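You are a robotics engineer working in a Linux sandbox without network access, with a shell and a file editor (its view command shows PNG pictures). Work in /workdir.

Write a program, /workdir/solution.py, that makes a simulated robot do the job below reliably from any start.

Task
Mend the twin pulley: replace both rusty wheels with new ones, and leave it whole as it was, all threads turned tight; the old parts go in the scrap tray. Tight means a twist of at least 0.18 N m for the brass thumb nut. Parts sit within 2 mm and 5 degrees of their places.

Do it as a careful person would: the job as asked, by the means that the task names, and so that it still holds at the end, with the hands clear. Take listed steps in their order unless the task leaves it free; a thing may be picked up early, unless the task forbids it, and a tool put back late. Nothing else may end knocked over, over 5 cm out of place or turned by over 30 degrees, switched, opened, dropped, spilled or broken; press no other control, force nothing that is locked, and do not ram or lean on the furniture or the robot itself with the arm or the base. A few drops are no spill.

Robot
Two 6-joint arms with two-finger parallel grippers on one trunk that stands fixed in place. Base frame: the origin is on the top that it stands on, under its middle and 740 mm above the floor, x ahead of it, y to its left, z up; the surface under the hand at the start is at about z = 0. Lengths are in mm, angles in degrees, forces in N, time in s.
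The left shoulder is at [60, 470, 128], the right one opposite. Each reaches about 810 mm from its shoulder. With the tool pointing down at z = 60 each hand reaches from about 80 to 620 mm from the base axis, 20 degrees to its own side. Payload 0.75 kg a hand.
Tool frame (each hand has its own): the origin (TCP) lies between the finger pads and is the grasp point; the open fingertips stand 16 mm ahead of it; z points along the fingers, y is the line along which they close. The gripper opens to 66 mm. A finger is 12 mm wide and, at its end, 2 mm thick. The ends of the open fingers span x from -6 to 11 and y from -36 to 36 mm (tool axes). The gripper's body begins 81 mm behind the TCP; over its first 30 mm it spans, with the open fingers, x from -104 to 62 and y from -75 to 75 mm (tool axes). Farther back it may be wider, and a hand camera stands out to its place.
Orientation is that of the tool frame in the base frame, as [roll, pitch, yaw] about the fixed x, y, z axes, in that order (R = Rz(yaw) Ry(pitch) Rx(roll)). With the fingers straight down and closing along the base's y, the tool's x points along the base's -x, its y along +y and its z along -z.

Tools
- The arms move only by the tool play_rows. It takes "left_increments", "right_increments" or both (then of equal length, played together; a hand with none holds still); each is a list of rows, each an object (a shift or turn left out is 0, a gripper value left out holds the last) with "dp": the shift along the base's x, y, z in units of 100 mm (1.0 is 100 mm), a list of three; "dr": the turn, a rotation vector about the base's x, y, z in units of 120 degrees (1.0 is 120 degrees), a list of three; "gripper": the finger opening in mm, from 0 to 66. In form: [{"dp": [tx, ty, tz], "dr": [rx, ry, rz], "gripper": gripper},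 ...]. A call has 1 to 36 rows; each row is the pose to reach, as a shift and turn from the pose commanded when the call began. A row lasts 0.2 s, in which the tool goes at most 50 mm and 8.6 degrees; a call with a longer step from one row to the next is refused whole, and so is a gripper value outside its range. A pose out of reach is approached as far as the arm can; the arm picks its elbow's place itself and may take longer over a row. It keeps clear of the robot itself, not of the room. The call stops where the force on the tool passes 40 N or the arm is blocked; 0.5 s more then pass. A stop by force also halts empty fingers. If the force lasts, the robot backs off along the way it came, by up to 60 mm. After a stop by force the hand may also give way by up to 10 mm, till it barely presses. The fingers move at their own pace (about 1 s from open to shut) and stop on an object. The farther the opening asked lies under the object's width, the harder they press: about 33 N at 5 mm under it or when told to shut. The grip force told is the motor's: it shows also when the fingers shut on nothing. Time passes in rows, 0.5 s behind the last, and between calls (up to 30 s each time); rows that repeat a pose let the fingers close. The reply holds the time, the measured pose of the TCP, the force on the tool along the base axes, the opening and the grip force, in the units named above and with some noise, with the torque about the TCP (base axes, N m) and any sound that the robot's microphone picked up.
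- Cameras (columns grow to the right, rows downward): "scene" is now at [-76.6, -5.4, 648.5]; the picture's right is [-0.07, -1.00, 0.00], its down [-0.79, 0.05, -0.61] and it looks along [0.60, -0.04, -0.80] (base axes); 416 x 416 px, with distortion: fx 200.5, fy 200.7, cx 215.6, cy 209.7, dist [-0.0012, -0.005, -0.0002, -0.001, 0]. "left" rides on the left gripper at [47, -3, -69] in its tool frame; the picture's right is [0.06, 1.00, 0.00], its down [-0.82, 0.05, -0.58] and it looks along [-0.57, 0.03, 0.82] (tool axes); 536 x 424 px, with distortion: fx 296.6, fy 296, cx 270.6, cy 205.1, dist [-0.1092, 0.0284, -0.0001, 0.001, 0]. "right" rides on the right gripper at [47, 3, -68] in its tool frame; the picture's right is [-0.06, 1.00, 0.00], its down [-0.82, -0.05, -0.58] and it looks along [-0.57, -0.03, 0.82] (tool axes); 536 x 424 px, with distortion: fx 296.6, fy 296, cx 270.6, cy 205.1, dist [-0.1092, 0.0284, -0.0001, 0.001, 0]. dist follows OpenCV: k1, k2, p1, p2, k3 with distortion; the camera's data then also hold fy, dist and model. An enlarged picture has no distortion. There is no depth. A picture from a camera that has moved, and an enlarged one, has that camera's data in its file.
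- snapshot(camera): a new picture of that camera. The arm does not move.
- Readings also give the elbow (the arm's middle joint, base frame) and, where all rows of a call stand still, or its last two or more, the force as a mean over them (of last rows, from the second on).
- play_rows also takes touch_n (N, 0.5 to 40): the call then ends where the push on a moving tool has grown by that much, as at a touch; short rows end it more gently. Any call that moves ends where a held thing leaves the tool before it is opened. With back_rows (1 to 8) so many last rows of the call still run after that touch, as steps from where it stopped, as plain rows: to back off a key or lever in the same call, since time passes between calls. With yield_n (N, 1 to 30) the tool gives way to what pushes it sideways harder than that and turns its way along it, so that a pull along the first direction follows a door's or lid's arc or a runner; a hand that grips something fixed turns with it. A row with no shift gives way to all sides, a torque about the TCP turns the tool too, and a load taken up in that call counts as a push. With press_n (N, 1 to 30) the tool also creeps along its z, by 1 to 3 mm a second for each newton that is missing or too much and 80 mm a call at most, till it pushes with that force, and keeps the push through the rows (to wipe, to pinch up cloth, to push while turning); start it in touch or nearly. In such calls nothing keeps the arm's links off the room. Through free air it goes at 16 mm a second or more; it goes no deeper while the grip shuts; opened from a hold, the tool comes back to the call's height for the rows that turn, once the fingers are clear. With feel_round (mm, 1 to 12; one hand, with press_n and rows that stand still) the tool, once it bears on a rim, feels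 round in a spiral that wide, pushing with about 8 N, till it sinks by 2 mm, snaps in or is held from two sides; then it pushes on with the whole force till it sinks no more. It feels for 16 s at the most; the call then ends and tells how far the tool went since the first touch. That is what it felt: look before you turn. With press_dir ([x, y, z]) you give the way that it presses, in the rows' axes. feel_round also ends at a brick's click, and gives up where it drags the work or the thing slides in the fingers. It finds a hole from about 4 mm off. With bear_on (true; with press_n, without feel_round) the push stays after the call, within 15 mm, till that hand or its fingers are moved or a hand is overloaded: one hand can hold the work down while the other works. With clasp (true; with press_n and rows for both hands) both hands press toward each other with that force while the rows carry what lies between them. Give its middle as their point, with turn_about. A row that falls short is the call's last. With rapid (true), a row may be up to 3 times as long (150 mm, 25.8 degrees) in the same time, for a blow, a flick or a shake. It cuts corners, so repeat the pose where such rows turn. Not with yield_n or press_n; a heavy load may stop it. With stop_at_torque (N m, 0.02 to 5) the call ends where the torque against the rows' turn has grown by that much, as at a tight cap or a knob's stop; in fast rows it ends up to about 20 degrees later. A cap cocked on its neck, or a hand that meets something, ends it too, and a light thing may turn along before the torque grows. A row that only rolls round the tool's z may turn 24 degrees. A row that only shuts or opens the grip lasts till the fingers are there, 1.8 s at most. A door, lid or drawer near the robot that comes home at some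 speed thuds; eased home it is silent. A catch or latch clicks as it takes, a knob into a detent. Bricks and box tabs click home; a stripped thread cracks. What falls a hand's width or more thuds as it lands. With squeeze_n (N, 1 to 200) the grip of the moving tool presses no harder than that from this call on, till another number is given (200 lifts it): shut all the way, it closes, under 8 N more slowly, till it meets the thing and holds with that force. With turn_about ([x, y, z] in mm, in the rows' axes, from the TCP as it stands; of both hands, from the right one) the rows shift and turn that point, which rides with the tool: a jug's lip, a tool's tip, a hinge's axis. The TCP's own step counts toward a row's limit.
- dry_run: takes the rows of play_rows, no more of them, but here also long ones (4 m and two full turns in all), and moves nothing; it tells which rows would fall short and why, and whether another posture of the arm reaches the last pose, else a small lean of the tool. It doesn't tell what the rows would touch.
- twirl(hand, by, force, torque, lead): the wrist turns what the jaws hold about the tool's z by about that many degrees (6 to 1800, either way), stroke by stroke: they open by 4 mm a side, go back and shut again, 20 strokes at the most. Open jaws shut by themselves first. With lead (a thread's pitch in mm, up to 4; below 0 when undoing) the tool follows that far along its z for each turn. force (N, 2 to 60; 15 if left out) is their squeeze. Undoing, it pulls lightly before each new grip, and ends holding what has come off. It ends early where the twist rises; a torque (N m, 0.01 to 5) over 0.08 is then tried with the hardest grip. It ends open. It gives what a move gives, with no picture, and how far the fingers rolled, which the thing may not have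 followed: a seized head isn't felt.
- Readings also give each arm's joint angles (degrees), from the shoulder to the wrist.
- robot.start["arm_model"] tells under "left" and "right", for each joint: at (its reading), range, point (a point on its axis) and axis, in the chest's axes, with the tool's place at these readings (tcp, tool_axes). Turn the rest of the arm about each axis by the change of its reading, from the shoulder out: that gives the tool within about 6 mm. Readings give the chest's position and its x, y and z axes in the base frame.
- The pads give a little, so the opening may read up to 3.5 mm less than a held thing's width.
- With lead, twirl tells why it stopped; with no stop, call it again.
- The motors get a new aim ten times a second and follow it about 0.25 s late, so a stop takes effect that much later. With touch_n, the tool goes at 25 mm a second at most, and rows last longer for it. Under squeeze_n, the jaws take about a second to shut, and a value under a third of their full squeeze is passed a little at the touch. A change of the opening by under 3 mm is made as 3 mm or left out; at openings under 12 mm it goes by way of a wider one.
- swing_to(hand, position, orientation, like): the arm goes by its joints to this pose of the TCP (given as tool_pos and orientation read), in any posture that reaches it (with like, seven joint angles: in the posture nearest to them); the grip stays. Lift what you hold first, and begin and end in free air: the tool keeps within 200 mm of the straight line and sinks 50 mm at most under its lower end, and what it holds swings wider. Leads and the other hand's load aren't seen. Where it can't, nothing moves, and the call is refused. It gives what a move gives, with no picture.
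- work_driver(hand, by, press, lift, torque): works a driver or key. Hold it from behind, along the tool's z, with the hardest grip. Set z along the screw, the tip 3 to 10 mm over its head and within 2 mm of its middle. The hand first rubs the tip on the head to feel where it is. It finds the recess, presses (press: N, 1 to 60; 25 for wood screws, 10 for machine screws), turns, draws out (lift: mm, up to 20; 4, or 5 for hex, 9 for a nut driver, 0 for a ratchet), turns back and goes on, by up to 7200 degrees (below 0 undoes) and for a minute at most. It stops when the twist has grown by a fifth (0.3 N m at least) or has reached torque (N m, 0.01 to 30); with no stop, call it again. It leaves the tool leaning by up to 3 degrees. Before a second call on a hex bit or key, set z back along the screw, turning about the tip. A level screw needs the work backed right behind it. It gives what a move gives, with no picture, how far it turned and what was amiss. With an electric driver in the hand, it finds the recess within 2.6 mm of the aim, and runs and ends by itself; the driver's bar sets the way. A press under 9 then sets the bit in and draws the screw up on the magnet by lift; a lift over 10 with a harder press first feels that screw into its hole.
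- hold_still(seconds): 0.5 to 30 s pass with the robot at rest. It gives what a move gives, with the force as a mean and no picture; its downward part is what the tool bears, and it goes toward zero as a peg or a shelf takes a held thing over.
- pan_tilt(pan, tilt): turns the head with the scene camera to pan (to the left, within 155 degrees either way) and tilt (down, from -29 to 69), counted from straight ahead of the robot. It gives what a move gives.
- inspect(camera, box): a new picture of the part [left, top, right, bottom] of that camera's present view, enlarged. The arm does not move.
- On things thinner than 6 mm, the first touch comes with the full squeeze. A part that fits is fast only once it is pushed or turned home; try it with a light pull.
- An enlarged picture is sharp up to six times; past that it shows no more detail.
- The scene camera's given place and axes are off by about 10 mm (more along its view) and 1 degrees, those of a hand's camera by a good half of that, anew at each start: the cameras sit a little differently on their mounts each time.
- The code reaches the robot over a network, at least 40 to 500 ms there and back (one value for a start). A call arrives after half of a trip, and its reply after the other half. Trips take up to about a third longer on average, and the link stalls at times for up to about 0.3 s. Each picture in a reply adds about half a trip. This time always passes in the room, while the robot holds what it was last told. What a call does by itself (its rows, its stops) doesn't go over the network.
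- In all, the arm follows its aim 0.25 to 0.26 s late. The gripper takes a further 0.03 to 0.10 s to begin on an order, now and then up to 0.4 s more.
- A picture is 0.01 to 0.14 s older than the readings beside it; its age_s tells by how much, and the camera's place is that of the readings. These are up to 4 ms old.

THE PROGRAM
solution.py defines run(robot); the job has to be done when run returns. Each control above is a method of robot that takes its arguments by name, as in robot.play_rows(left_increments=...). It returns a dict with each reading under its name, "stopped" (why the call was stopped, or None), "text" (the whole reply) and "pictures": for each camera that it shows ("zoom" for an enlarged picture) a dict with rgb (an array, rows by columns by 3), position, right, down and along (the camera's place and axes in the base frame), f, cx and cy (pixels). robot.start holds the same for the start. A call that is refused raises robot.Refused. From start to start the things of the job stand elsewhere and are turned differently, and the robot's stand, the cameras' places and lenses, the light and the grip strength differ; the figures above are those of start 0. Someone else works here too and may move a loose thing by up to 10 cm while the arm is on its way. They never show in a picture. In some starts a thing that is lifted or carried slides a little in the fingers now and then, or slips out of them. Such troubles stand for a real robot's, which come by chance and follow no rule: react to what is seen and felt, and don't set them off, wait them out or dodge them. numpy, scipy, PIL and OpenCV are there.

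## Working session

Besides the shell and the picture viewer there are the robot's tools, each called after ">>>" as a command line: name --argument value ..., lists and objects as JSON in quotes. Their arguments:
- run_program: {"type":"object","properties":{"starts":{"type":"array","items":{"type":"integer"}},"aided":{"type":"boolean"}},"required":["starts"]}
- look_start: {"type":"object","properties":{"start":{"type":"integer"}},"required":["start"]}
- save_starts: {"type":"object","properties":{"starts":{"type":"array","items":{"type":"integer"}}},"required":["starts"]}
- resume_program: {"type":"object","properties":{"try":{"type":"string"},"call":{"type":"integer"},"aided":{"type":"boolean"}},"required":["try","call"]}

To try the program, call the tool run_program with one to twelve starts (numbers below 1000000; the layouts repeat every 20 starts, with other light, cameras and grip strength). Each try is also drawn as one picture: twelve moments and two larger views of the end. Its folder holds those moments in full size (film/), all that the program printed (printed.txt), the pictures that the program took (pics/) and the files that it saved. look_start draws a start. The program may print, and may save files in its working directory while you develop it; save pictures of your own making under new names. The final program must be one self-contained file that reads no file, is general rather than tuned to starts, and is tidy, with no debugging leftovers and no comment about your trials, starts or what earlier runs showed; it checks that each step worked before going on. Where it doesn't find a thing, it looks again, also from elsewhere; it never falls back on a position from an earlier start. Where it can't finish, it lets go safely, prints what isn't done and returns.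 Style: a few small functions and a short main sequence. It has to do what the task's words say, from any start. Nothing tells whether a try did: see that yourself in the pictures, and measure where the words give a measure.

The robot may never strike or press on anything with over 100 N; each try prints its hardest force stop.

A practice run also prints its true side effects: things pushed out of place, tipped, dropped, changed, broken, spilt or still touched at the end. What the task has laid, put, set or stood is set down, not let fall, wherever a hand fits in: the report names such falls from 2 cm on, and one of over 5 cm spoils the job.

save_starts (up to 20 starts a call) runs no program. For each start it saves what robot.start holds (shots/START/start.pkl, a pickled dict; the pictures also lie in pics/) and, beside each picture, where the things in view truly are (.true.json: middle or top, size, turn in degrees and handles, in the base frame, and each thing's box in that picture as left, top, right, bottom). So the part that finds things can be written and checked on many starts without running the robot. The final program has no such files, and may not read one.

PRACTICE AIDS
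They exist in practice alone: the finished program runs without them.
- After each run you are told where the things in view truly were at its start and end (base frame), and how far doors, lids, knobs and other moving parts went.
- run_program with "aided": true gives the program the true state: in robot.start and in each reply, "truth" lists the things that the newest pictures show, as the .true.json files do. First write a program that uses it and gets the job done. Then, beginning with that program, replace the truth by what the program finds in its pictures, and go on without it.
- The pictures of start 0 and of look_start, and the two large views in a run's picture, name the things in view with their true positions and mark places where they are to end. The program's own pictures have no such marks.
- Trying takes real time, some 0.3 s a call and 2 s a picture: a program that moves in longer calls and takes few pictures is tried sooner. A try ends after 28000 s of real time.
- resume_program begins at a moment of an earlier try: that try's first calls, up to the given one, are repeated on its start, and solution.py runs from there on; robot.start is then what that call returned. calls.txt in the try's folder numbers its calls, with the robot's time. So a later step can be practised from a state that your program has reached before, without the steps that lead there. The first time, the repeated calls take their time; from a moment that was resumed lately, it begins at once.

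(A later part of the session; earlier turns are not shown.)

View /workdir/dev/m.png

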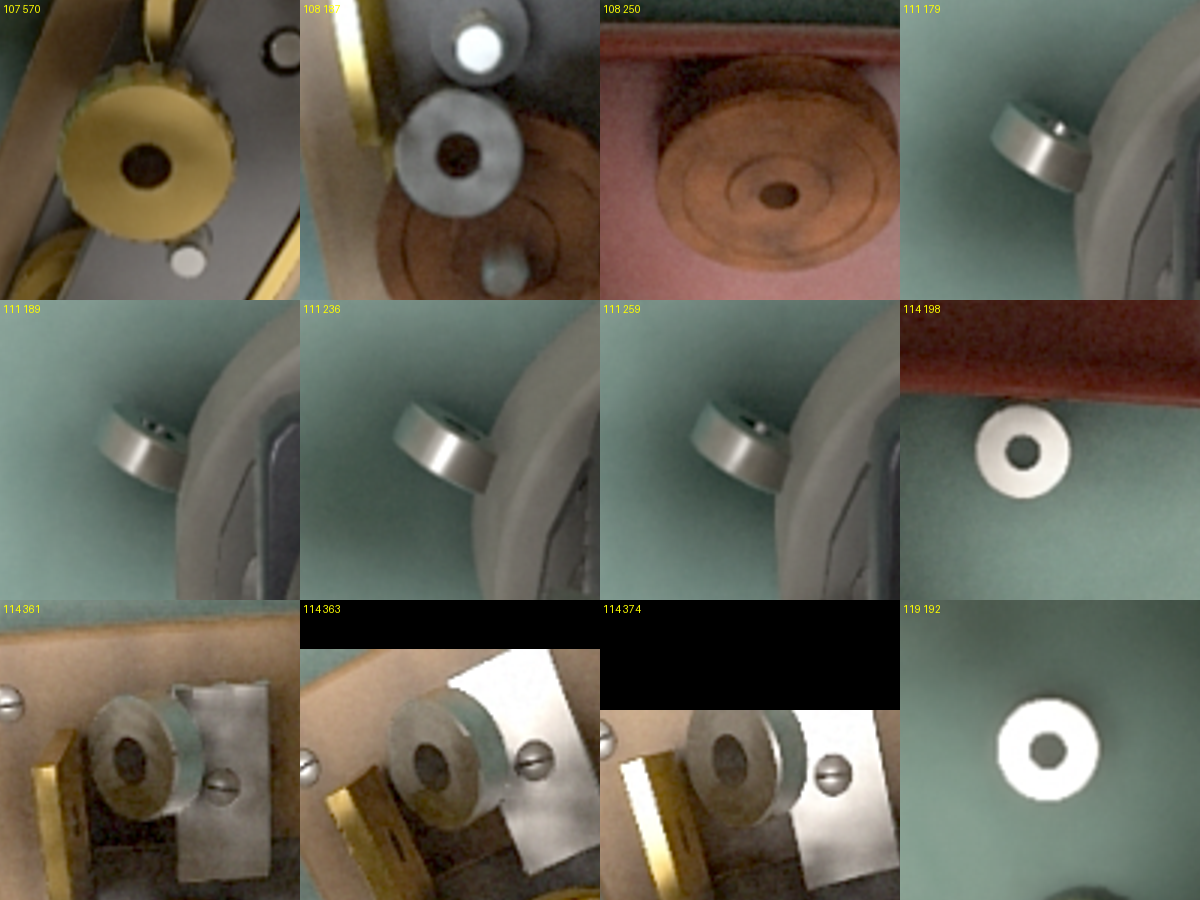

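```bash
cd /workdir && wc -l src/*.py && cat src/a_geom.py src/b_view.py
```

```text
  170 src/a_geom.py
  151 src/b_view.py
  258 src/c_hand.py
  231 src/d_bench.py
  370 src/e_job.py
 1180 total
"""Mend the twin pulley: take it apart, swap the rusty wheels for new ones and build it up again.

Poses are 4 x 4 matrices in mm and degrees.  The joint readings are only roughly true, so every fine move is
guided by a hand camera: edge models of the fingers, the pulley and the parts are fitted to its pictures.
"""
from contextlib import suppress
from dataclasses import dataclass

import cv2
import numpy as np
from numpy.linalg import inv, norm
from scipy.spatial.transform import Rotation


class Trouble(Exception):
    """A step did not work."""


# ---------------------------------------------------------------- poses

def pose(p=(0, 0, 0), turn=np.eye(3)):
    T = np.eye(4)
    T[:3, :3], T[:3, 3] = turn, p
    return T


def spin(vector):
    return Rotation.from_rotvec(vector, degrees=True).as_matrix()


def rotvec(turn):
    return Rotation.from_matrix(turn).as_rotvec(degrees=True)


def upright(p, yaw=0.0):
    return pose(p, spin([0, 0, yaw]))


def raised(T, dz):
    return pose((0, 0, dz)) @ T


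def apply(T, points):
    return np.asarray(points, float) @ T[:3, :3].T + T[:3, 3]


def yaw_of(T):
    return np.degrees(np.arctan2(T[1, 0], T[0, 0]))


def tilt_of(T):
    return np.degrees(np.arccos(np.clip(abs(T[2, 2]), 0, 1)))


def wrapped(angle, period=360):
    return (angle + period / 2) % period - period / 2


def between(A, B, share):
    turn = rotvec(B[:3, :3] @ A[:3, :3].T)
    return pose(A[:3, 3] + share * (B[:3, 3] - A[:3, 3]), spin(share * turn) @ A[:3, :3])


# ---------------------------------------------------------------- shapes

def line(a, b, count):
    """Samples of a straight edge: rows of point and direction."""
    a, b = np.array(a, float), np.array(b, float)
    share = np.arange(1, count + 1)[:, None] / (count + 1)
    return np.c_[a + share * (b - a), np.tile((b - a) / norm(b - a), (count, 1))]


def ring(radius, z, count, x=0.0, y=0.0):
    angle = (np.arange(count) + 0.5) * 2 * np.pi / count
    c, s = np.cos(angle), np.sin(angle)
    return np.c_[x + radius * c, y + radius * s, z + 0 * c, -s, c, 0 * c]


def outline(box, step, posts=0):
    """The top edges of a box (x0, x1, y0, y1, z0, z1), and its upright edges down to a depth of posts."""
    x0, x1, y0, y1, _, z = box
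    corners = np.array([(x0, y0, z), (x1, y0, z), (x1, y1, z), (x0, y1, z)])
    edges = [line(a, b, int(norm(b - a) / step)) for a, b in zip(corners, np.roll(corners, 1, 0))]
    return np.vstack(edges + [line(a, a - (0, 0, posts), int(posts / step)) for a in corners if posts])


@dataclass(eq=False)
class Shape:
    """Edges to look for, and the boxes and upright drums (x, y, radius, z0, z1) that hide edges."""
    edges: np.ndarray
    size: tuple
    boxes: tuple = ()
    drums: tuple = ()

    @property
    def round(self):
        return self.size[0] == self.size[1]

    def gap(self, place, xy, level=0.0):
        """How far these points lie, seen from above, from all of the shape that stands higher than level."""
        local, level = (xy - place[:2, 3]) @ spin([0, 0, yaw_of(place)])[:2, :2], level - place[2, 3]
        outside = [np.maximum(box[0:4:2] - local, local - box[1:4:2]) for box in self.boxes if box[5] > level]
        gaps = [norm(way.clip(0), axis=-1) + way.max(-1).clip(None, 0) for way in outside]
        gaps += [norm(local - (x, y), axis=-1) - radius for x, y, radius, _, top in self.drums if top > level]
        return np.min(gaps + [np.full(xy.shape[:-1], 1000.0)], axis=0)

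    def hides(self, eye, points, skin=0.4):
        way = np.where(abs(eye - points) < 1e-9, 1e-9, eye - points)
        hit = np.zeros(len(points), bool)
        for box in self.boxes:
            t0, t1 = (np.array(box[0::2]) + skin - points) / way, (np.array(box[1::2]) - skin - points) / way
            hit |= np.minimum(t0, t1).max(1).clip(0) < np.maximum(t0, t1).min(1).clip(None, 1)
        for x, y, radius, z0, z1 in self.drums:
            off, run = points[:, :2] - (x, y), (way[:, :2] ** 2).sum(1)
            mid = -(off * way[:, :2]).sum(1) / run
            half = np.sqrt((mid ** 2 - ((off ** 2).sum(1) - (radius - skin) ** 2) / run).clip(0))
            t0, t1 = (z0 + skin - points[:, 2]) / way[:, 2], (z1 - skin - points[:, 2]) / way[:, 2]
            hit |= np.maximum(mid - half, np.minimum(t0, t1)).clip(0) < np.minimum(mid + half, np.maximum(t0, t1)).clip(None, 1)
        return hit


def frame_shape():
    """The pulley's fixed frame: board, base plate, clamps, brass tabs, two pins and the threaded stud."""
    board, base = (-40, 39.7, -114.8, 114.8, 0, 20), (-26, 16.5, -75, 75, 20, 26.2)
    clamps = [(-17.9, -0.2, y, y + 35.7, 26, 29.3) for y in (-104.9, 69.2)]
    tabs = [(18.1, 21.9, y0, y1, 20, 56.6) for y0, y1 in ((-97.9, -65.4), (-13.9, 13.9), (65.4, 97.9))]
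    edges = [outline(board, 4), outline(base, 5)] + [outline(b, 2.5) for b in clamps] + [outline(b, 2.5, 22) for b in tabs]
    drums = [(0, -PIN_Y, 4, 26, PIN_TOP), (0, PIN_Y, 4, 26, PIN_TOP), (0, 0, 8, 26, 49), (0, 0, 4, 49, STUD_TOP)]
    return Shape(np.vstack(edges), (80, 230, 57), (board, base, *clamps, *tabs), tuple(drums))


def disc_shape(radius, height, rings):
    edges = [ring(r, z, int(12 + 3 * r)) for r, z in rings]
    return Shape(np.vstack(edges), (2 * radius, 2 * radius, height), drums=((0, 0, radius, 0, height),))


def cover_shape():
    box = (-62, 62, -16.5, 16.5, 0, 8)
    return Shape(np.vstack([outline(box, 2.5)] + [ring(4.2, 8, 20, x) for x in (-PIN_Y, 0, PIN_Y)]), (124, 33, 8), (box,))


def covered_frame_shape():
    box = (-16.5, 16.5, -62, 62, 49, 57)
    edges = [FRAME.edges, outline(box, 3), outline(box[:5] + (49,), 5)] + [ring(4.2, 57, 20, 0, y) for y in (-PIN_Y, PIN_Y)]
    return Shape(np.vstack(edges), FRAME.size, (*FRAME.boxes, box), FRAME.drums)


def tray_shape():
    rim = [line((-75, y, 28), (75, y, 28), 36) for y in (-60, 60)] + [line((x, -50, 28), (x, 50, 28), 30) for x in (-85, 85)]
    walls = [(-85, 85, y, y + 5, 0, 28) for y in (-60, 55)] + [(x, x + 5, -60, 60, 0, 28) for x in (-85, 80)]
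    return Shape(np.vstack(rim), (170, 120, 28), ((-85, 85, -60, 60, 0, TRAY_FLOOR), *walls))


def finger_corners(opening, side):
    """Outline of one finger as the hand camera sees it, in the tool frame: outer edge, tip, inner edge."""
    corners = np.array([(13.7, 12.6, -9), (8.7, 1.6, 16), (8.7, 0, 16), (-1.1, 0, 15.9), (-17.3, 4.5, -29.1)])
    return (corners + (0, opening / 2 - 0.05, 0)) * (1, side, 1)


def finger_shape(opening):
    both = [finger_corners(opening, side) for side in (-1, 1)]
    return Shape(np.vstack([line(c[i], c[i + 1], n) for c in both for i, n in ((0, 16), (2, 10), (3, 20))]), ())


PIN_Y, PIN_TOP, STUD_TOP, TRAY_FLOOR = 40.0, 57.0, 67.0, 4.0
FRAME, COVER, TRAY = frame_shape(), cover_shape(), tray_shape()
COVERED_FRAME = covered_frame_shape()
WHEEL = disc_shape(25, 12, [(25, 12), (25, 0), (19, 12), (4.2, 12)])
COLLAR = disc_shape(11, 8, [(11, 8), (4.3, 8)])
NUT = disc_shape(15, 14, [(14.15, 14), (4.35, 14)])

# ---------------------------------------------------------------- pictures

class View:
    """One picture with its camera; T is the camera's pose and blind marks pixels that the fingers cover."""
    PAD = 120

    def __init__(self, picture):
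        self.rgb = np.asarray(picture["rgb"], np.float32)
        u, _, v = np.linalg.svd(np.array([picture[k] for k in ("right", "down", "along")], float).T)
        self.T = pose(picture["position"], u @ v)
        self.f = np.array([picture["f"], picture.get("fy", picture["f"])])
        self.c = np.array([picture["cx"], picture["cy"]])
        self.dist = np.array(picture.get("dist", np.zeros(5)), float)
        self.size = np.array(self.rgb.shape[1::-1])
        self.tone = cv2.GaussianBlur(16 * np.sqrt(self.rgb + 6), (0, 0), 0.8)
        self.blind = np.zeros(self.rgb.shape[:2], np.uint8)
        self.edge_maps = None

    def project(self, points):
        """Pixels of points given in the camera's frame."""
        x, y = np.moveaxis(points[..., :2] / points[..., 2:].clip(1), -1, 0)
        k1, k2, p1, p2 = self.dist[:4]
        r = np.minimum(x * x + y * y, 2.0)
        gain = 1 + k1 * r + k2 * r * r
        return self.c + self.f * np.stack([x * gain + 2 * p1 * x * y + p2 * (r + 2 * x * x),
                                           y * gain + 2 * p2 * x * y + p1 * (r + 2 * y * y)], -1)

    def shows(self, pixels):
        index = pixels.clip(0, self.size - 1).astype(int)
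        return (pixels > 3).all(-1) & (pixels < self.size - 4).all(-1) & (self.blind[index[..., 1], index[..., 0]] == 0)

    def trace(self, T, edges):
        """Pixels of the edge samples of a thing whose pose in the camera's frame is T, and their normals."""
        pixels = self.project(apply(T, edges[:, :3]))
        way = self.project(apply(T, edges[:, :3] + 0.1 * edges[:, 3:])) - pixels
        return pixels, way[:, ::-1] * (-1, 1) / (norm(way, axis=1, keepdims=True) + 1e-12)

    def visible(self, shape, T, blockers):
        """The edge samples in sight; blockers are pairs of shape and pose in the camera's frame."""
        points = apply(T, shape.edges[:, :3])
        keep = self.shows(self.project(points))
        for other, place in [(shape, T), *blockers]:
            back = inv(place)
            keep &= ~other.hides(back[:3, 3], apply(back, points), 0.4 if other is shape else -0.7)
        return shape.edges[keep]

    def cross(self, pixels, normals, reach):
        """Distance along each normal to the likeliest edge, and that edge's contrast."""
        steps = np.arange(-reach - 1, reach + 1.01, 0.5)
        profile = 0
        for aside in range(-2, 3):
            at = (pixels + aside * normals[:, ::-1] * (1, -1))[:, None] + steps[:, None] * normals[:, None]
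            profile += cv2.remap(self.tone, at.astype(np.float32), None, cv2.INTER_LINEAR, borderMode=cv2.BORDER_REPLICATE) / 5
        slope, steps = norm(profile[:, 2:] - profile[:, :-2], axis=2), steps[2:-2]
        before, mid, after = slope[:, :-2], slope[:, 1:-1], slope[:, 2:]
        score = ((mid > before) & (mid >= after)) * np.sqrt(mid) * np.exp(-0.8 * (steps / reach) ** 2)
        best = np.arange(len(pixels)), score.argmax(1)
        fine = 0.25 * (before - after)[best] / np.minimum((before - 2 * mid + after)[best], -1e-6)
        return steps[best[1]] + fine.clip(-0.5, 0.5), mid[best] * (score[best] > 0)

    def fit(self, shape, guess, doubt, blockers=(), start=None):
        """Pose in the camera's frame that lays the shape's edges on the picture's, and the share that then agree.
        doubt tells how far off the guess may be: mm and degrees along and about the shape's own axes."""
        T, prior = guess if start is None else start, np.diag(1 / np.array(doubt, float) ** 2)
        for reach in (10, 6, 4, 3, 2):
            edges = self.visible(shape, T, blockers)
            if len(edges) < 12:
                return guess, 0.0
            pixels, normals = self.trace(T, edges)
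            gap, contrast = self.cross(pixels, normals, reach)
            nudged = [self.project(apply(T @ pose(d[:3], spin(d[3:])), edges[:, :3])) for d in 0.01 * np.eye(6)]
            slope = np.stack([((p - pixels) * normals).sum(1) / 0.01 for p in nudged], 1)
            gone = inv(guess) @ T
            gone, step = np.r_[gone[:3, 3], rotvec(gone[:3, :3])], np.zeros(6)
            for width in (reach / 2, reach / 3, *[reach / 5] * 4):
                weight = (contrast / 10).clip(0, 1) / (1 + ((gap - slope @ step) / width) ** 2) / (reach / 2) ** 2
                step = np.linalg.solve(slope.T * weight @ slope + prior, slope.T * weight @ gap - prior @ gone)
            T = T @ pose(step[:3], spin(step[3:]))
        return T, float(np.mean((abs(gap - slope @ step) < 1) & (contrast > 3)))

    def seek(self, shape, T, span, blockers=()):
        """The shift of up to span pixels at which the shape's edges meet the most contrast, with its score."""
        if self.edge_maps is None:
            gx, gy = cv2.Sobel(self.tone, -1, 1, 0) / 4, cv2.Sobel(self.tone, -1, 0, 1) / 4
            across = [norm(gx * np.cos(a) + gy * np.sin(a), axis=2).astype(np.float32) for a in np.arange(12) * np.pi / 12]
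            maps = [np.sqrt((across[k] - across[k - 6] - 1).clip(0, 25)) * (self.blind == 0) for k in range(12)]
            self.edge_maps = [np.pad(cv2.GaussianBlur(m, (0, 0), 1.5), self.PAD) for m in maps]
        pixels, normals = self.trace(T, self.visible(shape, T, blockers))
        bins = np.round(np.arctan2(normals[:, 1], normals[:, 0]) * 12 / np.pi).astype(int) % 12
        score = np.zeros((2 * span + 1,) * 2, np.float32)
        for (u, v), k in zip(np.round(pixels).astype(int) + self.PAD, bins):
            score += self.edge_maps[k][v - span:v + span + 1, u - span:u + span + 1]
        return np.array(np.unravel_index(score.argmax(), score.shape)[::-1]) - span, score.max() / max(len(pixels), 12)

    def search(self, shape, guess, doubt, span, blockers=(), turns=((0, 0, 0),), scales=(1,), tries=3):
        """Fits, the best first, for a guess that may be off by span pixels, by these turns and by these scales."""
        fits, starts = [self.fit(shape, guess, doubt, blockers)], []
        for turn in turns if fits[0][1] < 0.85 else ():
            for scale in scales:
                T = pose((scale - 1) * guess[:3, 3]) @ guess @ pose(turn=spin(turn))
                shift, score = self.seek(shape, T, span, blockers)
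                depth = np.median(apply(T, shape.edges[:, :3])[:, 2])
                starts.append((score, pose((*(shift * depth / self.f), 0)) @ T))
        fits += [self.fit(shape, guess, doubt, blockers, T) for _, T in sorted(starts, key=lambda s: -s[0])[:tries]]
        return sorted(fits, key=lambda fit: -fit[1])


class Plan:
    """Pictures redrawn as a map of the table: rows run along x, columns along y.  The mat is blue-green, so
    all that is warmer in colour stands on it.  The robot's own mast is left out."""
    CELL = 3.0
    GRID = np.stack(np.meshgrid(np.arange(-150, 680, CELL), np.arange(-720, 640, CELL), indexing="ij"), -1)

    def __init__(self, views, level=8.0):
        self.seen, warmth = np.zeros(self.GRID.shape[:2], bool), np.zeros(self.GRID.shape[:2])
        for view in views:
            points = apply(inv(view.T), np.insert(self.GRID, 2, level, axis=-1))
            pixels = view.project(points)
            seen = view.shows(pixels) & (points[..., 2] > 10)
            colour = cv2.remap(cv2.GaussianBlur(view.rgb, (0, 0), 1.0) + 6, pixels.astype(np.float32), None, cv2.INTER_LINEAR)
            warmth[seen] = np.log(colour[seen][:, 0] / colour[seen][:, 1])
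            self.seen |= seen
        self.seen &= (self.GRID[..., 0] > 55) | (abs(self.GRID[..., 1]) > 65)
        warmth -= np.percentile(warmth[self.seen], 25)
        self.filled = ((warmth - 0.09) / 0.12).clip(0, 1) * self.seen
        self.red = ((warmth - 0.7) / 0.2).clip(0, 1) * self.seen

    def match(self, layer, shape, yaw):
        """For each cell, how well the shape's footprint stands out there in the layer: 1 is perfect."""
        rim, skip = 5 + 0.1 * shape.size[1], 0.3 * shape.size[2]
        steps = np.arange(-int(max(shape.size) / 3.5 + 3), int(max(shape.size) / 3.5 + 3) + 1) * self.CELL
        gap = shape.gap(upright((0, 0, 0), yaw), np.stack(np.meshgrid(steps, steps, indexing="ij"), -1))
        means = []
        for kernel, layer in ((gap < -1, layer), ((gap > skip) & (gap < skip + rim), self.filled)):
            kernel = (kernel / kernel.sum()).astype(np.float32)
            total, seen = (cv2.filter2D(a.astype(np.float32), -1, kernel, borderType=cv2.BORDER_CONSTANT) for a in (layer, self.seen))
            means.append(np.where(seen > 0.5, total / seen.clip(0.1), np.nan))
        return np.nan_to_num(means[0] - means[1], nan=-1.0)

    def find(self, shape, red=False, yaw=0.0, bonus=0.0):
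        """Likely places of a thing, the best first; yaw tells its two ends apart."""
        layer = self.red if red else self.filled * (1 - 0.7 * self.red)
        yaws = [yaw] if shape.round else yaw + np.arange(-90, 90, 3.0)
        scores = np.array([self.match(layer, shape, a) for a in yaws])
        best, places = scores.max(0) + bonus, []
        while best.max() > 0.45 and len(places) < 4:
            cell = np.unravel_index(best.argmax(), best.shape)
            places.append(upright((*self.GRID[cell], 0), yaws[scores[:, cell[0], cell[1]].argmax()]))
            best[shape.gap(places[-1], self.GRID) < shape.size[1] / 2 - 6] = 0
        return places
```

```bash
cd /workdir && cat src/c_hand.py src/d_bench.py
```

```text
# ---------------------------------------------------------------- the arms

JOINTS = [0, 1, 3, 4, 5, 6]
DEAD_BAND, DEAD_BAND_PER_MM = np.array([0.24, 0.17, 0.3, 0.11, 0.13, 0.3]), np.array([0, 12, 6, 0, 0, 0]) / 1e4
TIP, HOVER, WIDE_OPEN, MAST_ROOM = 16.0, 112.0, 66.0, 170.0


def pointing_down(p, yaw=0.0):
    """A tool pose with the fingers down; yaw is the way that the hand camera faces."""
    return pose(p, spin([0, 0, yaw]) @ np.diag([-1.0, 1.0, -1.0]))


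class Chain:
    """Kinematics of one arm."""

    def __init__(self, start, name):
        model, chest = start["arm_model"][name], np.array(start["chest position"])
        self.at, self.range = np.array(model["at"])[JOINTS], np.array(model["range"], float)[JOINTS]
        self.range[5] = -np.inf, np.inf
        self.points = np.array(model["point"])[JOINTS] + chest
        self.axes = np.array([a / norm(a) for a in np.array(model["axis"])[JOINTS]])
        u, _, v = np.linalg.svd(np.array(model["tool_axes"]).T)
        self.tool = pose(np.array(model["tcp"]) + chest, u @ v)

    def forward(self, angles):
        """The tool's pose, and how it shifts and turns per degree of each joint."""
        T, axes, points = np.eye(4), [], []
        for axis, point, turn in zip(self.axes, self.points, spin(self.axes * (angles - self.at)[:, None])):
            axes.append(T[:3, :3] @ axis)
            points.append(apply(T, point))
            T = T @ pose(point - turn @ point, turn)
        T = T @ self.tool
        return T, np.c_[np.radians(np.cross(axes, T[:3, 3] - points)), axes].T

    def solve(self, T, angles):
        """Joint angles near the given ones for a tool pose, or as close to it as the arm gets."""
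        for _ in range(40):
            now, jacobian = self.forward(angles)
            miss = np.r_[T[:3, 3] - now[:3, 3], rotvec(T[:3, :3] @ now[:3, :3].T)]
            if abs(miss).max() < 0.003:
                break
            step = np.linalg.solve(jacobian.T @ jacobian + 0.003 * np.eye(6), jacobian.T @ miss)
            angles = np.clip(angles + step * min(1, 15 / abs(step).max()), *self.range.T)
        return angles


class Hand:
    """One arm with its gripper and camera.  Poses given and returned are true ones, as far as they are known:
    shift and bend correct the readings, lead is how far each joint's command is ahead of the joint."""

    def __init__(self, robot, name):
        self.robot, self.name, self.side = robot, name, 1 if name == "left" else -1
        self.chain = Chain(robot.start, name)
        self.shoulder = self.chain.points[1, :2]
        self.stated_mount = self.mount = inv(self.chain.tool) @ View(robot.start["pictures"][name]).T
        self.shift, self.bend, self.lead = np.zeros(3), np.zeros(6), np.zeros(6)
        self.part, self.held, self.width = None, np.eye(4), 0.0
        self.read(robot.start)
        self.command = self.chain.solve(pointing_down(self.tool[:3, 3]), self.angles)

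    def read(self, reply):
        name = self.name
        turn = Rotation.from_euler("xyz", reply[name + "_orientation"], degrees=True).as_matrix()
        self.angles = self.chain.solve(pose(reply[name + "_tool_pos"], turn), np.array(reply[name + "_joint angles"])[JOINTS])
        self.opening, self.push, self.twist = reply[name + "_grip_width"], reply[name + "_force"][2], reply[name + "_ft_torque"][2]
        self.force = np.array(reply[name + "_force"])  #D

    @property
    def tool(self):
        return pose(self.shift) @ self.chain.forward(self.angles + self.bend)[0]

    @property
    def load(self):
        """The pose of the held part, or of the tool if it is empty."""
        return self.tool @ self.held

    def angles_for(self, T, near):
        return self.chain.solve(pose(-self.shift) @ T, near + self.bend) - self.bend

    def distance(self, xy):
        return norm(xy - self.shift[:2] - self.shoulder, axis=-1)

    def bearing(self, xy):
        way = xy - self.shift[:2] - self.shoulder
        return np.degrees(np.arctan2(way[1], way[0]))

    def rates(self):
        """How the load shifts per degree of each joint."""
        T, jacobian = self.chain.forward(self.angles + self.bend)
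        return jacobian[:3] + np.radians(np.cross(jacobian[3:].T, T[:3, :3] @ self.held[:3, 3])).T

    def above(self, T, height):
        """The pose from which a dip by this height ends at T."""
        pivot = pose(self.chain.points[1] + self.shift)
        x, y = (T - pivot)[:2, 3]
        return pivot @ pose(turn=spin(np.degrees(height / (x * x + y * y)) * np.array([y, -x, 0]))) @ inv(pivot) @ T

    def correct(self, camera):
        """Take this as the camera's true pose at the present readings."""
        tool = camera @ inv(self.mount)
        for _ in range(3):
            T, jacobian = self.chain.forward(self.angles + self.bend)
            self.bend[3:] += np.linalg.solve(jacobian[3:, 3:], rotvec(tool[:3, :3] @ T[:3, :3].T))
        self.shift = tool[:3, 3] - self.chain.forward(self.angles + self.bend)[0][:3, 3]

    def look(self):
        """A picture from the hand's camera; it also shows how a held part lies in the fingers."""
        view = View(self.robot.snapshot(camera=self.name)["pictures"][self.name])
        angles = self.chain.solve(view.T @ inv(self.stated_mount), self.angles)
        self.angles, self.lead = angles, self.lead + self.angles - angles
        view.T = self.tool @ self.mount
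        for side in (-1, 1):
            pixels = view.project(apply(inv(self.mount), finger_corners(self.opening, side)))
            pixels[[0, 4]] += 4 * (pixels[[0, 4]] - pixels[[1, 3]])
            cv2.fillConvexPoly(view.blind, cv2.convexHull(pixels.astype(np.int32)), 1)
        view.blind = cv2.dilate(view.blind, np.ones((9, 9), np.uint8))
        if self.part:
            T, agree = view.search(self.part.shape, inv(self.mount) @ self.held, (3, 1, 2, 1, 2.5, 1), 35)[0]
            trace('held', view, self.part.shape, T, agree, self.mount @ T, self.held)  #D
            if agree > 0.45:
                self.held = self.mount @ T
        return view

    def calibrate(self):
        """Find how the camera sits on the hand from where it sees the fingers."""
        view = View(self.robot.snapshot(camera=self.name)["pictures"][self.name])
        T, agree = view.search(finger_shape(self.opening), inv(self.stated_mount), (8, 8, 8, 0.5, 0.5, 0.5), 60,
                               scales=np.arange(0.82, 1.2, 0.03))[0]
        say('mount', self.name, round(agree, 2), inv(T)[:3, 3])  #D
        if agree > 0.7:
            self.mount = inv(T)
        return agree > 0.7

    def play(self, steps, opening=None, **options):
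        """Play rows that change the joints' commands by these steps, each counted from the present command."""
        commands = self.command + np.array(steps)
        for first in range(0, len(steps), 36):
            start, slack, came_from = self.chain.forward(self.command)[0], self.command - self.angles - self.lead, self.load
            poses = [self.chain.forward(command)[0] for command in commands[first:first + 36]]
            rows = [{"dp": list((T - start)[:3, 3] / 100), "dr": list(rotvec(T[:3, :3] @ start[:3, :3].T) / 120)} for T in poses]
            if opening is not None:
                rows[0]["gripper"] = float(opening)
            reply = self.robot.play_rows(**{self.name + "_increments": rows}, **options)
            self.read(reply)
            self.command = commands[first + len(rows) - 1]
            self.lead = self.command - self.angles - slack
            if reply["stopped"] or "out of reach" in reply["text"]:
                say('stopped', reply["stopped"], [v for k, v in reply.items() if 'reach' in k])  #D
                self.command, self.lead = self.angles, np.zeros(6)
            if self.part and self.part.state != "seated" and self.opening < self.width - 4:
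                self.lose(came_from)
            if reply["stopped"] or norm((self.chain.forward(self.angles)[0] - poses[-1])[:3, 3]) > 40:
                raise Trouble(f"the {self.name} arm was {reply['stopped'] or 'unable to get there'}")

    def lose(self, came_from):
        """Deal with a part that has turned in the fingers or left them, a little way back from where they stopped."""
        part, self.part = self.part, None
        self.play([np.zeros(6)] * 5)
        way = (came_from - self.load)[:2, 3]
        part.state, part.place = "lost", upright((*(self.load[:2, 3] + way * 40 / max(40, norm(way))), 0), yaw_of(self.load))
        self.part, self.held, self.width = (part, self.held, self.opening) if self.opening > 4 else (None, np.eye(4), 0.0)
        raise Trouble(f"the {part.name} slipped in the {self.name} hand")

    def drive(self, path, pressing=False, **options):
        """Take the joints through these angles.  Each command leads its joint by the dead band of its friction;
        a greater lead, which presses on something, is kept only if asked for."""
        steps, lead, angles, easing = [], self.lead, self.angles, 0 if pressing else 1
        band = DEAD_BAND + DEAD_BAND_PER_MM * norm(self.chain.forward(path[-1])[0][:2, 3] - self.shoulder)
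        for target in path:
            lead = np.clip(lead + 4 * (target - angles), np.minimum(-band, lead + easing), np.maximum(band, lead - easing))
            steps.append(target - self.angles + lead - self.lead)
            angles = target
        self.play(steps, **options)
        if not pressing:
            self.lead = (self.lead.clip(-band, band) + lead) / 2

    def move(self, goal, pace=None, **options):
        """Take the tool to the goal, clear of the mast, at up to pace mm a row; the wrist rolls the way that it can."""
        start, way, shares = self.tool, [self.angles], np.linspace(0, 1, 13)
        for share in shares[1:]:
            T = between(start, goal, share)
            T[:2, 3] *= max(1, min(norm(start[:2, 3]), norm(goal[:2, 3]), MAST_ROOM) / norm(T[:2, 3]))
            way.append(self.angles_for(T, way[-1]))
        way = np.array(way)
        way[:, 5] = np.linspace(way[0, 5], wrapped(way[-1, 5]), len(way))
        turn = abs(way[-1] - way[0])[[0, 5]].sum() + tilt_of(inv(start) @ goal)
        count = int(1.5 * max(norm((goal - start)[:3, 3]) / (pace or (24 if self.part else 45)), turn / 20)) + 2
        time = np.arange(1, count + 1) / count
        path = np.array([np.interp(time * time * (3 - 2 * time), shares, joint) for joint in way.T]).T
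        self.drive(path, rapid=True, **options)

    def carry(self, goal, pace=None):
        self.move(goal @ inv(self.held), pace)

    def nudge(self, aside=(0, 0), down=0.0, pressing=True):
        """Shift the load a little, sideways by the wrist and down by the shoulder: a joint on its own goes
        exactly where several would stick and slip."""
        rates, step = self.rates(), np.zeros(6)
        step[3:5], step[1] = np.linalg.solve(rates[:2, 3:5], aside), -down / rates[2, 1]
        self.drive([self.angles + step / 2, self.angles + step], pressing)

    def feel(self, depth, force=6.0):
        """Dip by depth in small steps, or rise if it is negative; tells whether something resisted on the way."""
        way, goal, free = np.sign(depth), self.load[2, 3] - depth, np.clip(self.push, -3, 3)
        step = self.distance(self.load[:2, 3]) / 110
        for _ in range(int(abs(depth) / step) + 4):
            left = way * (self.load[2, 3] - goal)
            if left < 0.7:
                return False
            self.nudge(down=way * min(left, step))
            if way * (self.push - free) > force:
                break
        say('felt', self.load[2, 3] - goal, self.force)  #D
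        self.nudge(pressing=False)
        return True

    def line_up(self, aim, look, gap, tolerance):
        """Hold the load about gap over the pose that aim gives, and nudge it until a look shows that a dip will end there."""
        self.carry(self.above(aim(), gap + 2), pace=12)
        for _ in range(8):
            look()
            height = (self.load - aim())[2, 3]
            goal = self.above(aim(), height)
            miss, askew = (goal - self.load)[:2, 3], norm(rotvec((inv(goal) @ self.load)[:3, :3]))
            say('line', miss, height, askew)  #D
            if not gap - 2.5 < height < gap + 9 or askew > 2 or norm(miss) > 6:
                self.carry(self.above(aim(), gap + 2))
            elif norm(miss) > tolerance:
                self.nudge(miss, max(0, height - gap - 1), pressing=False)
            else:
                break

    def roll(self, by, pace=22.0):
        """Turn the last joint alone, counter-clockwise from above; a push or pull stays as it is."""
        count = int(abs(by) / pace) + 1
        step = np.eye(6)[5] * by * np.sign(self.chain.forward(self.angles)[1][5, 5]) / count
        self.play([step * i for i in range(1, count + 1)], rapid=pace > 8)

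    def rise(self, pace=None):
        """Go straight up to the height at which the hand travels."""
        if self.tool[2, 3] < HOVER - 8:
            self.move(raised(self.tool, HOVER - self.tool[2, 3]), pace)

    def take(self, part, facing):
        """Shut the fingers on a part that lies between them."""
        self.play([np.zeros(6)], opening=0)
        say('take', part.name, self.opening, (inv(self.tool) @ part.place)[:3, 3], self.force)  #D
        if not -5 < self.opening - part.shape.size[1] < 2.5:
            self.play([np.zeros(6)], opening=part.opening)
            raise Trouble(f"the {self.name} hand missed the {part.name}")
        self.part, self.width, self.held = part, self.opening, inv(self.tool) @ part.squared(facing)
        self.held[1, 3] = 0

    def release(self):
        part, self.part, self.held = self.part, None, np.eye(4)
        self.play([np.zeros(6)], opening=part.opening)


# ---------------------------------------------------------------- the bench and what lies on it

REACH, NEAREST, PANS = 565.0, 125.0, (0, -20, 20)
BODY = [(x, side * y, 0) for x, y in ((-104, 30), (-70, 50), (-35, 75), (35, 75), (62, 30)) for side in (-1, 1)]


@dataclass(eq=False)
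class Part:
    """A thing to handle.  Its place is the middle of its underside; seat is that point in the pulley's frame.
    Its state is seated, held, loose, lost (it fell and may lean on something) or scrapped."""
    name: str
    shape: Shape
    seat: tuple = None
    red: bool = False
    place: np.ndarray = None
    state: str = "loose"

    @property
    def opening(self):
        return min(WIDE_OPEN, self.shape.size[1] + 17)

    def squared(self, facing):
        """Its pose once fingers that face this way have shut on it."""
        middle = np.array([0, 0, self.shape.size[2] / 2])
        T = upright(apply(self.place, middle), facing)
        ahead, _, up = self.place[:3, 2] @ T[:3, :3]
        return T @ pose(turn=spin([0, np.degrees(np.arctan2(ahead, up)), 0])) @ pose(-middle)

    def grasp(self, facing):
        """The tool's pose for holding it: the cover beside its middle, where a brass tab stands in the way."""
        ahead, height = {COVER: (-25, 2), NUT: (0.7, 3)}.get(self.shape, (3, 2))
        return pointing_down(apply(self.squared(facing), (ahead, 0, height)) + (0, 0, TIP), facing)

    def lookout(self, facing):
        """The tool's pose at travelling height from which the hand camera sees all of it."""
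        ahead, height = min(0, 20 - self.shape.size[0] / 2), HOVER + 25 * (self.shape is TRAY or self.state == "lost")
        return upright((*self.place[:2, 3], 0), facing) @ pointing_down((ahead, 0, height))

    def doubts(self):
        """How far from its place a look may find it: the doubt, span, turns, scales and tries of a search."""
        yaws, turn = ((0,), 0.1) if self.shape.round else (range(-15, 16, 5), 15)
        if self.state != "lost":
            return (25, 25, 5, 1, 1, turn), 70, [(0, 0, yaw) for yaw in yaws], (0.95, 1, 1.05), 3
        leans = [(0, 0)] + [(by * np.cos(way), by * np.sin(way)) for by in (15, 32) for way in np.arange(6) * np.pi / 3]
        turns = [(*lean, 2.5 * yaw) for lean in leans for yaw in yaws]
        return (60, 60, 30, 15, 15, 3 * turn), 100, turns, (1, 0.91, 0.82, 0.74), 16


class Bench:
    """What is known of the table: the pulley, the tray, the parts, and where there is room."""

    def __init__(self, robot):
        self.robot, self.parts = robot, []
        self.hands = [Hand(robot, "left"), Hand(robot, "right")]
        self.pulley = self.tray = self.room_low = self.room_high = None
        self.scene_error, self.free_half = np.eye(4), -1

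    def rest(self, but=None):
        """Take the hands up and aside."""
        for hand in self.hands:
            home = pointing_down((280, hand.side * 430, 270))
            if hand is not but and norm(hand.tool[:3, 3] - home[:3, 3]) > 50:
                hand.rise()
                hand.move(home)

    def seat(self, part, yaw=90):
        return self.pulley @ upright(part.seat, yaw)

    def travel(self, hand, goal, opening=None):
        """Take one hand to a pose over the table, with the other out of its way."""
        self.rest(but=hand)
        hand.rise()
        hand.move(goal, opening=None if hand.part else opening)

    def survey(self, pan=0):
        """A map of the table from enlarged pictures of the scene camera."""
        self.rest()
        self.robot.pan_tilt(pan=pan, tilt=58)
        size = np.tile(self.robot.start["pictures"]["scene"]["rgb"].shape[1::-1], 2)
        boxes = [np.array([u, v, u + 0.34, v + 0.31]) * size for u in (0, 0.33, 0.66) for v in (0.33, 0.63)]
        views = [View(self.robot.inspect(camera="scene", box=[int(n) for n in box])["pictures"]["zoom"]) for box in boxes]
        for view in views:
            view.T = inv(self.scene_error) @ view.T
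        return Plan(views)

    def overlook(self, hand, xy):
        """A map of the table round a point, from high above it with a hand's camera."""
        shoulder, out = (*(hand.shoulder + hand.shift[:2]), 0), np.clip(hand.distance(xy) - 50, 220, 450)
        self.travel(hand, upright(shoulder, hand.bearing(xy)) @ pointing_down((out, 0, 270)), WIDE_OPEN)
        return Plan([hand.look()])

    def map_room(self, plan):
        """Distances to all else on the table, for the fingers, and to tall things, for the gripper's body."""
        other = ((plan.filled > 0.5) | ~plan.seen) & (self.gap(Plan.GRID) > 22)
        other = cv2.morphologyEx(other.astype(np.uint8), cv2.MORPH_OPEN, np.ones((3, 3), np.uint8))
        tall = cv2.distanceTransform(other, cv2.DIST_L2, 5) * Plan.CELL > 30
        for xy, radius in [((0, 0), 35)] + [(hand.shoulder, 70) for hand in self.hands]:
            tall |= norm(Plan.GRID - xy, axis=-1) < radius
        self.room_low, self.room_high = (cv2.distanceTransform(np.uint8(mask == 0), cv2.DIST_L2, 5) * Plan.CELL for mask in (other, tall))

    def gap(self, xy, but=None, level=0.0):
        """How far these points lie from what the pulley, the tray and the parts have above that level."""
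        things = [part for part in (self.tray, *self.parts) if part and part is not but and part.state not in ("held", "lost")]
        return np.min([FRAME.gap(self.pulley, xy, level)] + [part.shape.gap(part.place, xy, level) for part in things], axis=0)

    def unexplained(self, but=None):
        """For the cells of a map: 0 where a hand reaches and no other known thing lies, else -1."""
        far = np.min([hand.distance(Plan.GRID) for hand in self.hands], axis=0)
        return -1.0 * ((self.gap(Plan.GRID, but) < 5) | (far < NEAREST) | (far > REACH + 25))

    def facing(self, hand, part):
        """The way for the hand to face at a part that leaves it the most room, its wrist unrolled and its fingers level."""
        bearing, level = hand.bearing(part.place[:2, 3]), (part.place[2, 3] + 5) * (part.place[2, 3] > 10)
        tips = [(x, side * (part.opening / 2 + out), 0) for x in (-8, 12) for out in (1, 10, 20) for side in (-1, 1)]

        def cells(xy):
            return tuple(np.clip((xy - Plan.GRID[0, 0]) / Plan.CELL, 0, np.array(Plan.GRID.shape[:2]) - 1).astype(int).T)

        def merit(yaw):
            grasp = part.grasp(yaw)
            fingers, body = (apply(grasp, points)[:, :2] for points in (tips, BODY))
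            room = np.minimum(self.room_low[cells(fingers)], self.gap(fingers, part, level)).clip(-20, 15)
            above, roll = self.room_high[cells(body)].clip(0, 25), abs(wrapped(yaw - bearing))
            slant = abs(part.place[:3, 2] @ grasp[:3, 1])
            return room.min() + room.mean() + above.min() + above.mean() - roll / 30 - max(0, roll - 140) - 60 * slant

        if part.state == "seated":
            return yaw_of(self.pulley) + min((-90, 90), key=lambda yaw: abs(wrapped(yaw_of(self.pulley) + yaw - bearing)))
        return max(np.arange(0, 360, 10) if part.shape.round else yaw_of(part.place) + np.array([0, 180]), key=merit)

    def free_spot(self, part, hands):
        """A clear place on the mat near the pulley, in reach of these hands and, if it can be, of no other."""
        xy, radius = Plan.GRID, part.shape.size[0] / 2
        merit = (np.minimum(self.room_low, self.gap(xy, but=part)) - radius).clip(None, 42) + 0.4 * self.room_high.clip(0, 100 + radius)
        merit -= 0.03 * norm(xy - self.pulley[:2, 3], axis=-1) + (30 - xy[..., 0]).clip(0)
        for hand in self.hands:
            far = hand.distance(xy)
            if hand in hands:
                merit -= 3 * (far - REACH + 12).clip(0) + 0.03 * (far - 470).clip(0) + (230 - far).clip(0)
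            else:
                merit -= 0.15 * (REACH + 60 - far).clip(0, 80)
        return xy[np.unravel_index(merit.argmax(), merit.shape)]

    def hand_for(self, *points):
        """The hand that best reaches all these points of the table, else the first of them."""
        def stretch(hand):
            far = [hand.distance(xy) for xy in points]
            return max(far) if NEAREST < min(far) and max(far) < REACH else 1000 + far[0]
        return min(self.hands, key=stretch)

    def blockers(self, hand, view, *but):
        """The parts that may hide edges from a hand's camera, as shapes with their poses in its frame."""
        seated = [(part.shape, inv(view.T) @ part.place) for part in self.parts
                  if part.state == "seated" and part not in (*but, hand.part)]
        return seated + ([(hand.part.shape, inv(hand.mount) @ hand.held)] if hand.part else [])

    def sight(self, hand, doubted=None):
        """Find where the hand truly is from how its camera sees the pulley, with its cover if that is surely in place."""
        covers = [part for part in self.parts if part.shape is COVER and part.state == "seated"
                  and part not in (doubted, hand.part) and part.place[2, 3] < part.seat[2] + 1]
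        shape, doubt = COVERED_FRAME if covers else FRAME, (8, 8, 8, 2.5, 2.5, 2.5)
        for _ in range(2):
            view = hand.look()
            blockers, turns = self.blockers(hand, view, *covers), [(0, 0, yaw) for yaw in (-4, 0, 4)]
            T, agree = view.search(shape, inv(view.T) @ self.pulley, doubt, 80, blockers, turns, (0.94, 1, 1.06))[0]
            if agree < 0.85:
                T, agree = view.fit(shape, T, doubt, blockers)
            trace('frame', view, shape, T, agree, self.pulley @ inv(T), view.T)  #D
            if agree > 0.55:
                hand.correct(self.pulley @ inv(T))
                view.T = hand.tool @ hand.mount
                return view
        raise Trouble(f"the {hand.name} camera does not make out the pulley")

    def sight_from_afar(self, hand):
        """Like sight, for a hand that may be a long way from where it is thought to be."""
        xy = self.pulley[:2, 3]
        near = -1.0 * (norm(Plan.GRID - xy, axis=-1) > 120)
        for seen in self.overlook(hand, xy).find(FRAME, yaw=yaw_of(self.pulley), bonus=near)[:1]:
            hand.shift[:2] += xy - seen[:2, 3]
            say('afar', xy - seen[:2, 3], yaw_of(seen))  #D
        self.sight(hand)

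    def plausible(self, part, seen):
        """Whether the part can lie there: not in the air or the table, and not where its twin is."""
        highest, steepest = (75, 70) if part.state == "lost" else (part.place[2, 3] + 16, 8)
        offs = [(seen - twin.place)[:3, 3] for twin in self.parts
                if twin.shape is part.shape and twin is not part and twin.state not in ("held", "lost")]
        return -16 < seen[2, 3] < highest and tilt_of(seen) < steepest and all(
            norm(off[:2]) > part.shape.size[0] / 2 or off[2] > part.shape.size[2] + 6 for off in offs)

    def spot(self, hand, part):
        """Look for a part that is off its seat at about its place; if it is there, learn just how it lies."""
        view = hand.look()
        doubt, span, turns, scales, tries = part.doubts()
        blockers = self.blockers(hand, view) + [(FRAME, inv(view.T) @ self.pulley)]
        fits = view.search(part.shape, inv(view.T) @ part.place, doubt, span, blockers, turns, scales, tries)
        NOTES.append(dict(call=len(SPY.log), what='setup', shape='FRAME', T=inv(view.T) @ self.pulley, agree=0, view=view.T, blind=np.packbits(view.blind), guess=part.place, state=part.state, name=part.name, parts=[(p.name, p.state, p.place) for p in self.parts]))  #D
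        fits = [(view.T @ T, agree) for T, agree in fits if agree > 0.55 and self.plausible(part, view.T @ T)]
        if not fits: say('  ~ spot', part.name, 'nothing')  #D
        if fits:
            seen, agree = max(fits, key=lambda fit: fit[1] - tilt_of(fit[0]) / 300)
            trace('spot ' + part.name, view, part.shape, inv(view.T) @ seen, agree, seen, part.place)  #D
            if part.state == "lost": say('   seen', seen[:3, 3], tilt_of(seen), SPY.true(part.name[-6:]))  #D
            flat = part.state != "lost" or tilt_of(seen) < 5
            part.state, part.place = ("loose", upright(seen[:3, 3], yaw_of(seen))) if flat else ("lost", seen)
        return bool(fits)

    def whereabouts(self, part, hand):
        """Places where a part may be: where it was, then what a hand's camera and the scene camera show."""
        last = part.place
        yield last
        for make_plan in (lambda: self.overlook(hand, last[:2, 3]), self.survey, lambda: self.survey(pan=-20)):
            bonus = self.unexplained(but=part) - norm(Plan.GRID - last[:2, 3], axis=-1).clip(0, 300) / 2000
            yield from make_plan().find(part.shape, part.red, yaw_of(last), bonus)[:2]
        for y in (-70, 0, 70) if part.state == "lost" else ():
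            yield upright(apply(self.pulley, (0, y, 0)), yaw_of(last))

    def locate(self, part, choose_hand):
        """Bring a hand over a part that is off its seat, wherever it now lies; gives that hand."""
        last = part.place
        for part.place in self.whereabouts(part, choose_hand()):
            hand = choose_hand()
            if NEAREST < hand.distance(part.place[:2, 3]) < REACH + 25:
                self.travel(hand, part.lookout(self.facing(hand, part)), part.opening)
                if self.spot(hand, part):
                    return hand
        part.place, part.state = last, "loose" if part is self.tray else "lost"
        raise Trouble(f"the {part.name} is nowhere to be seen")
```

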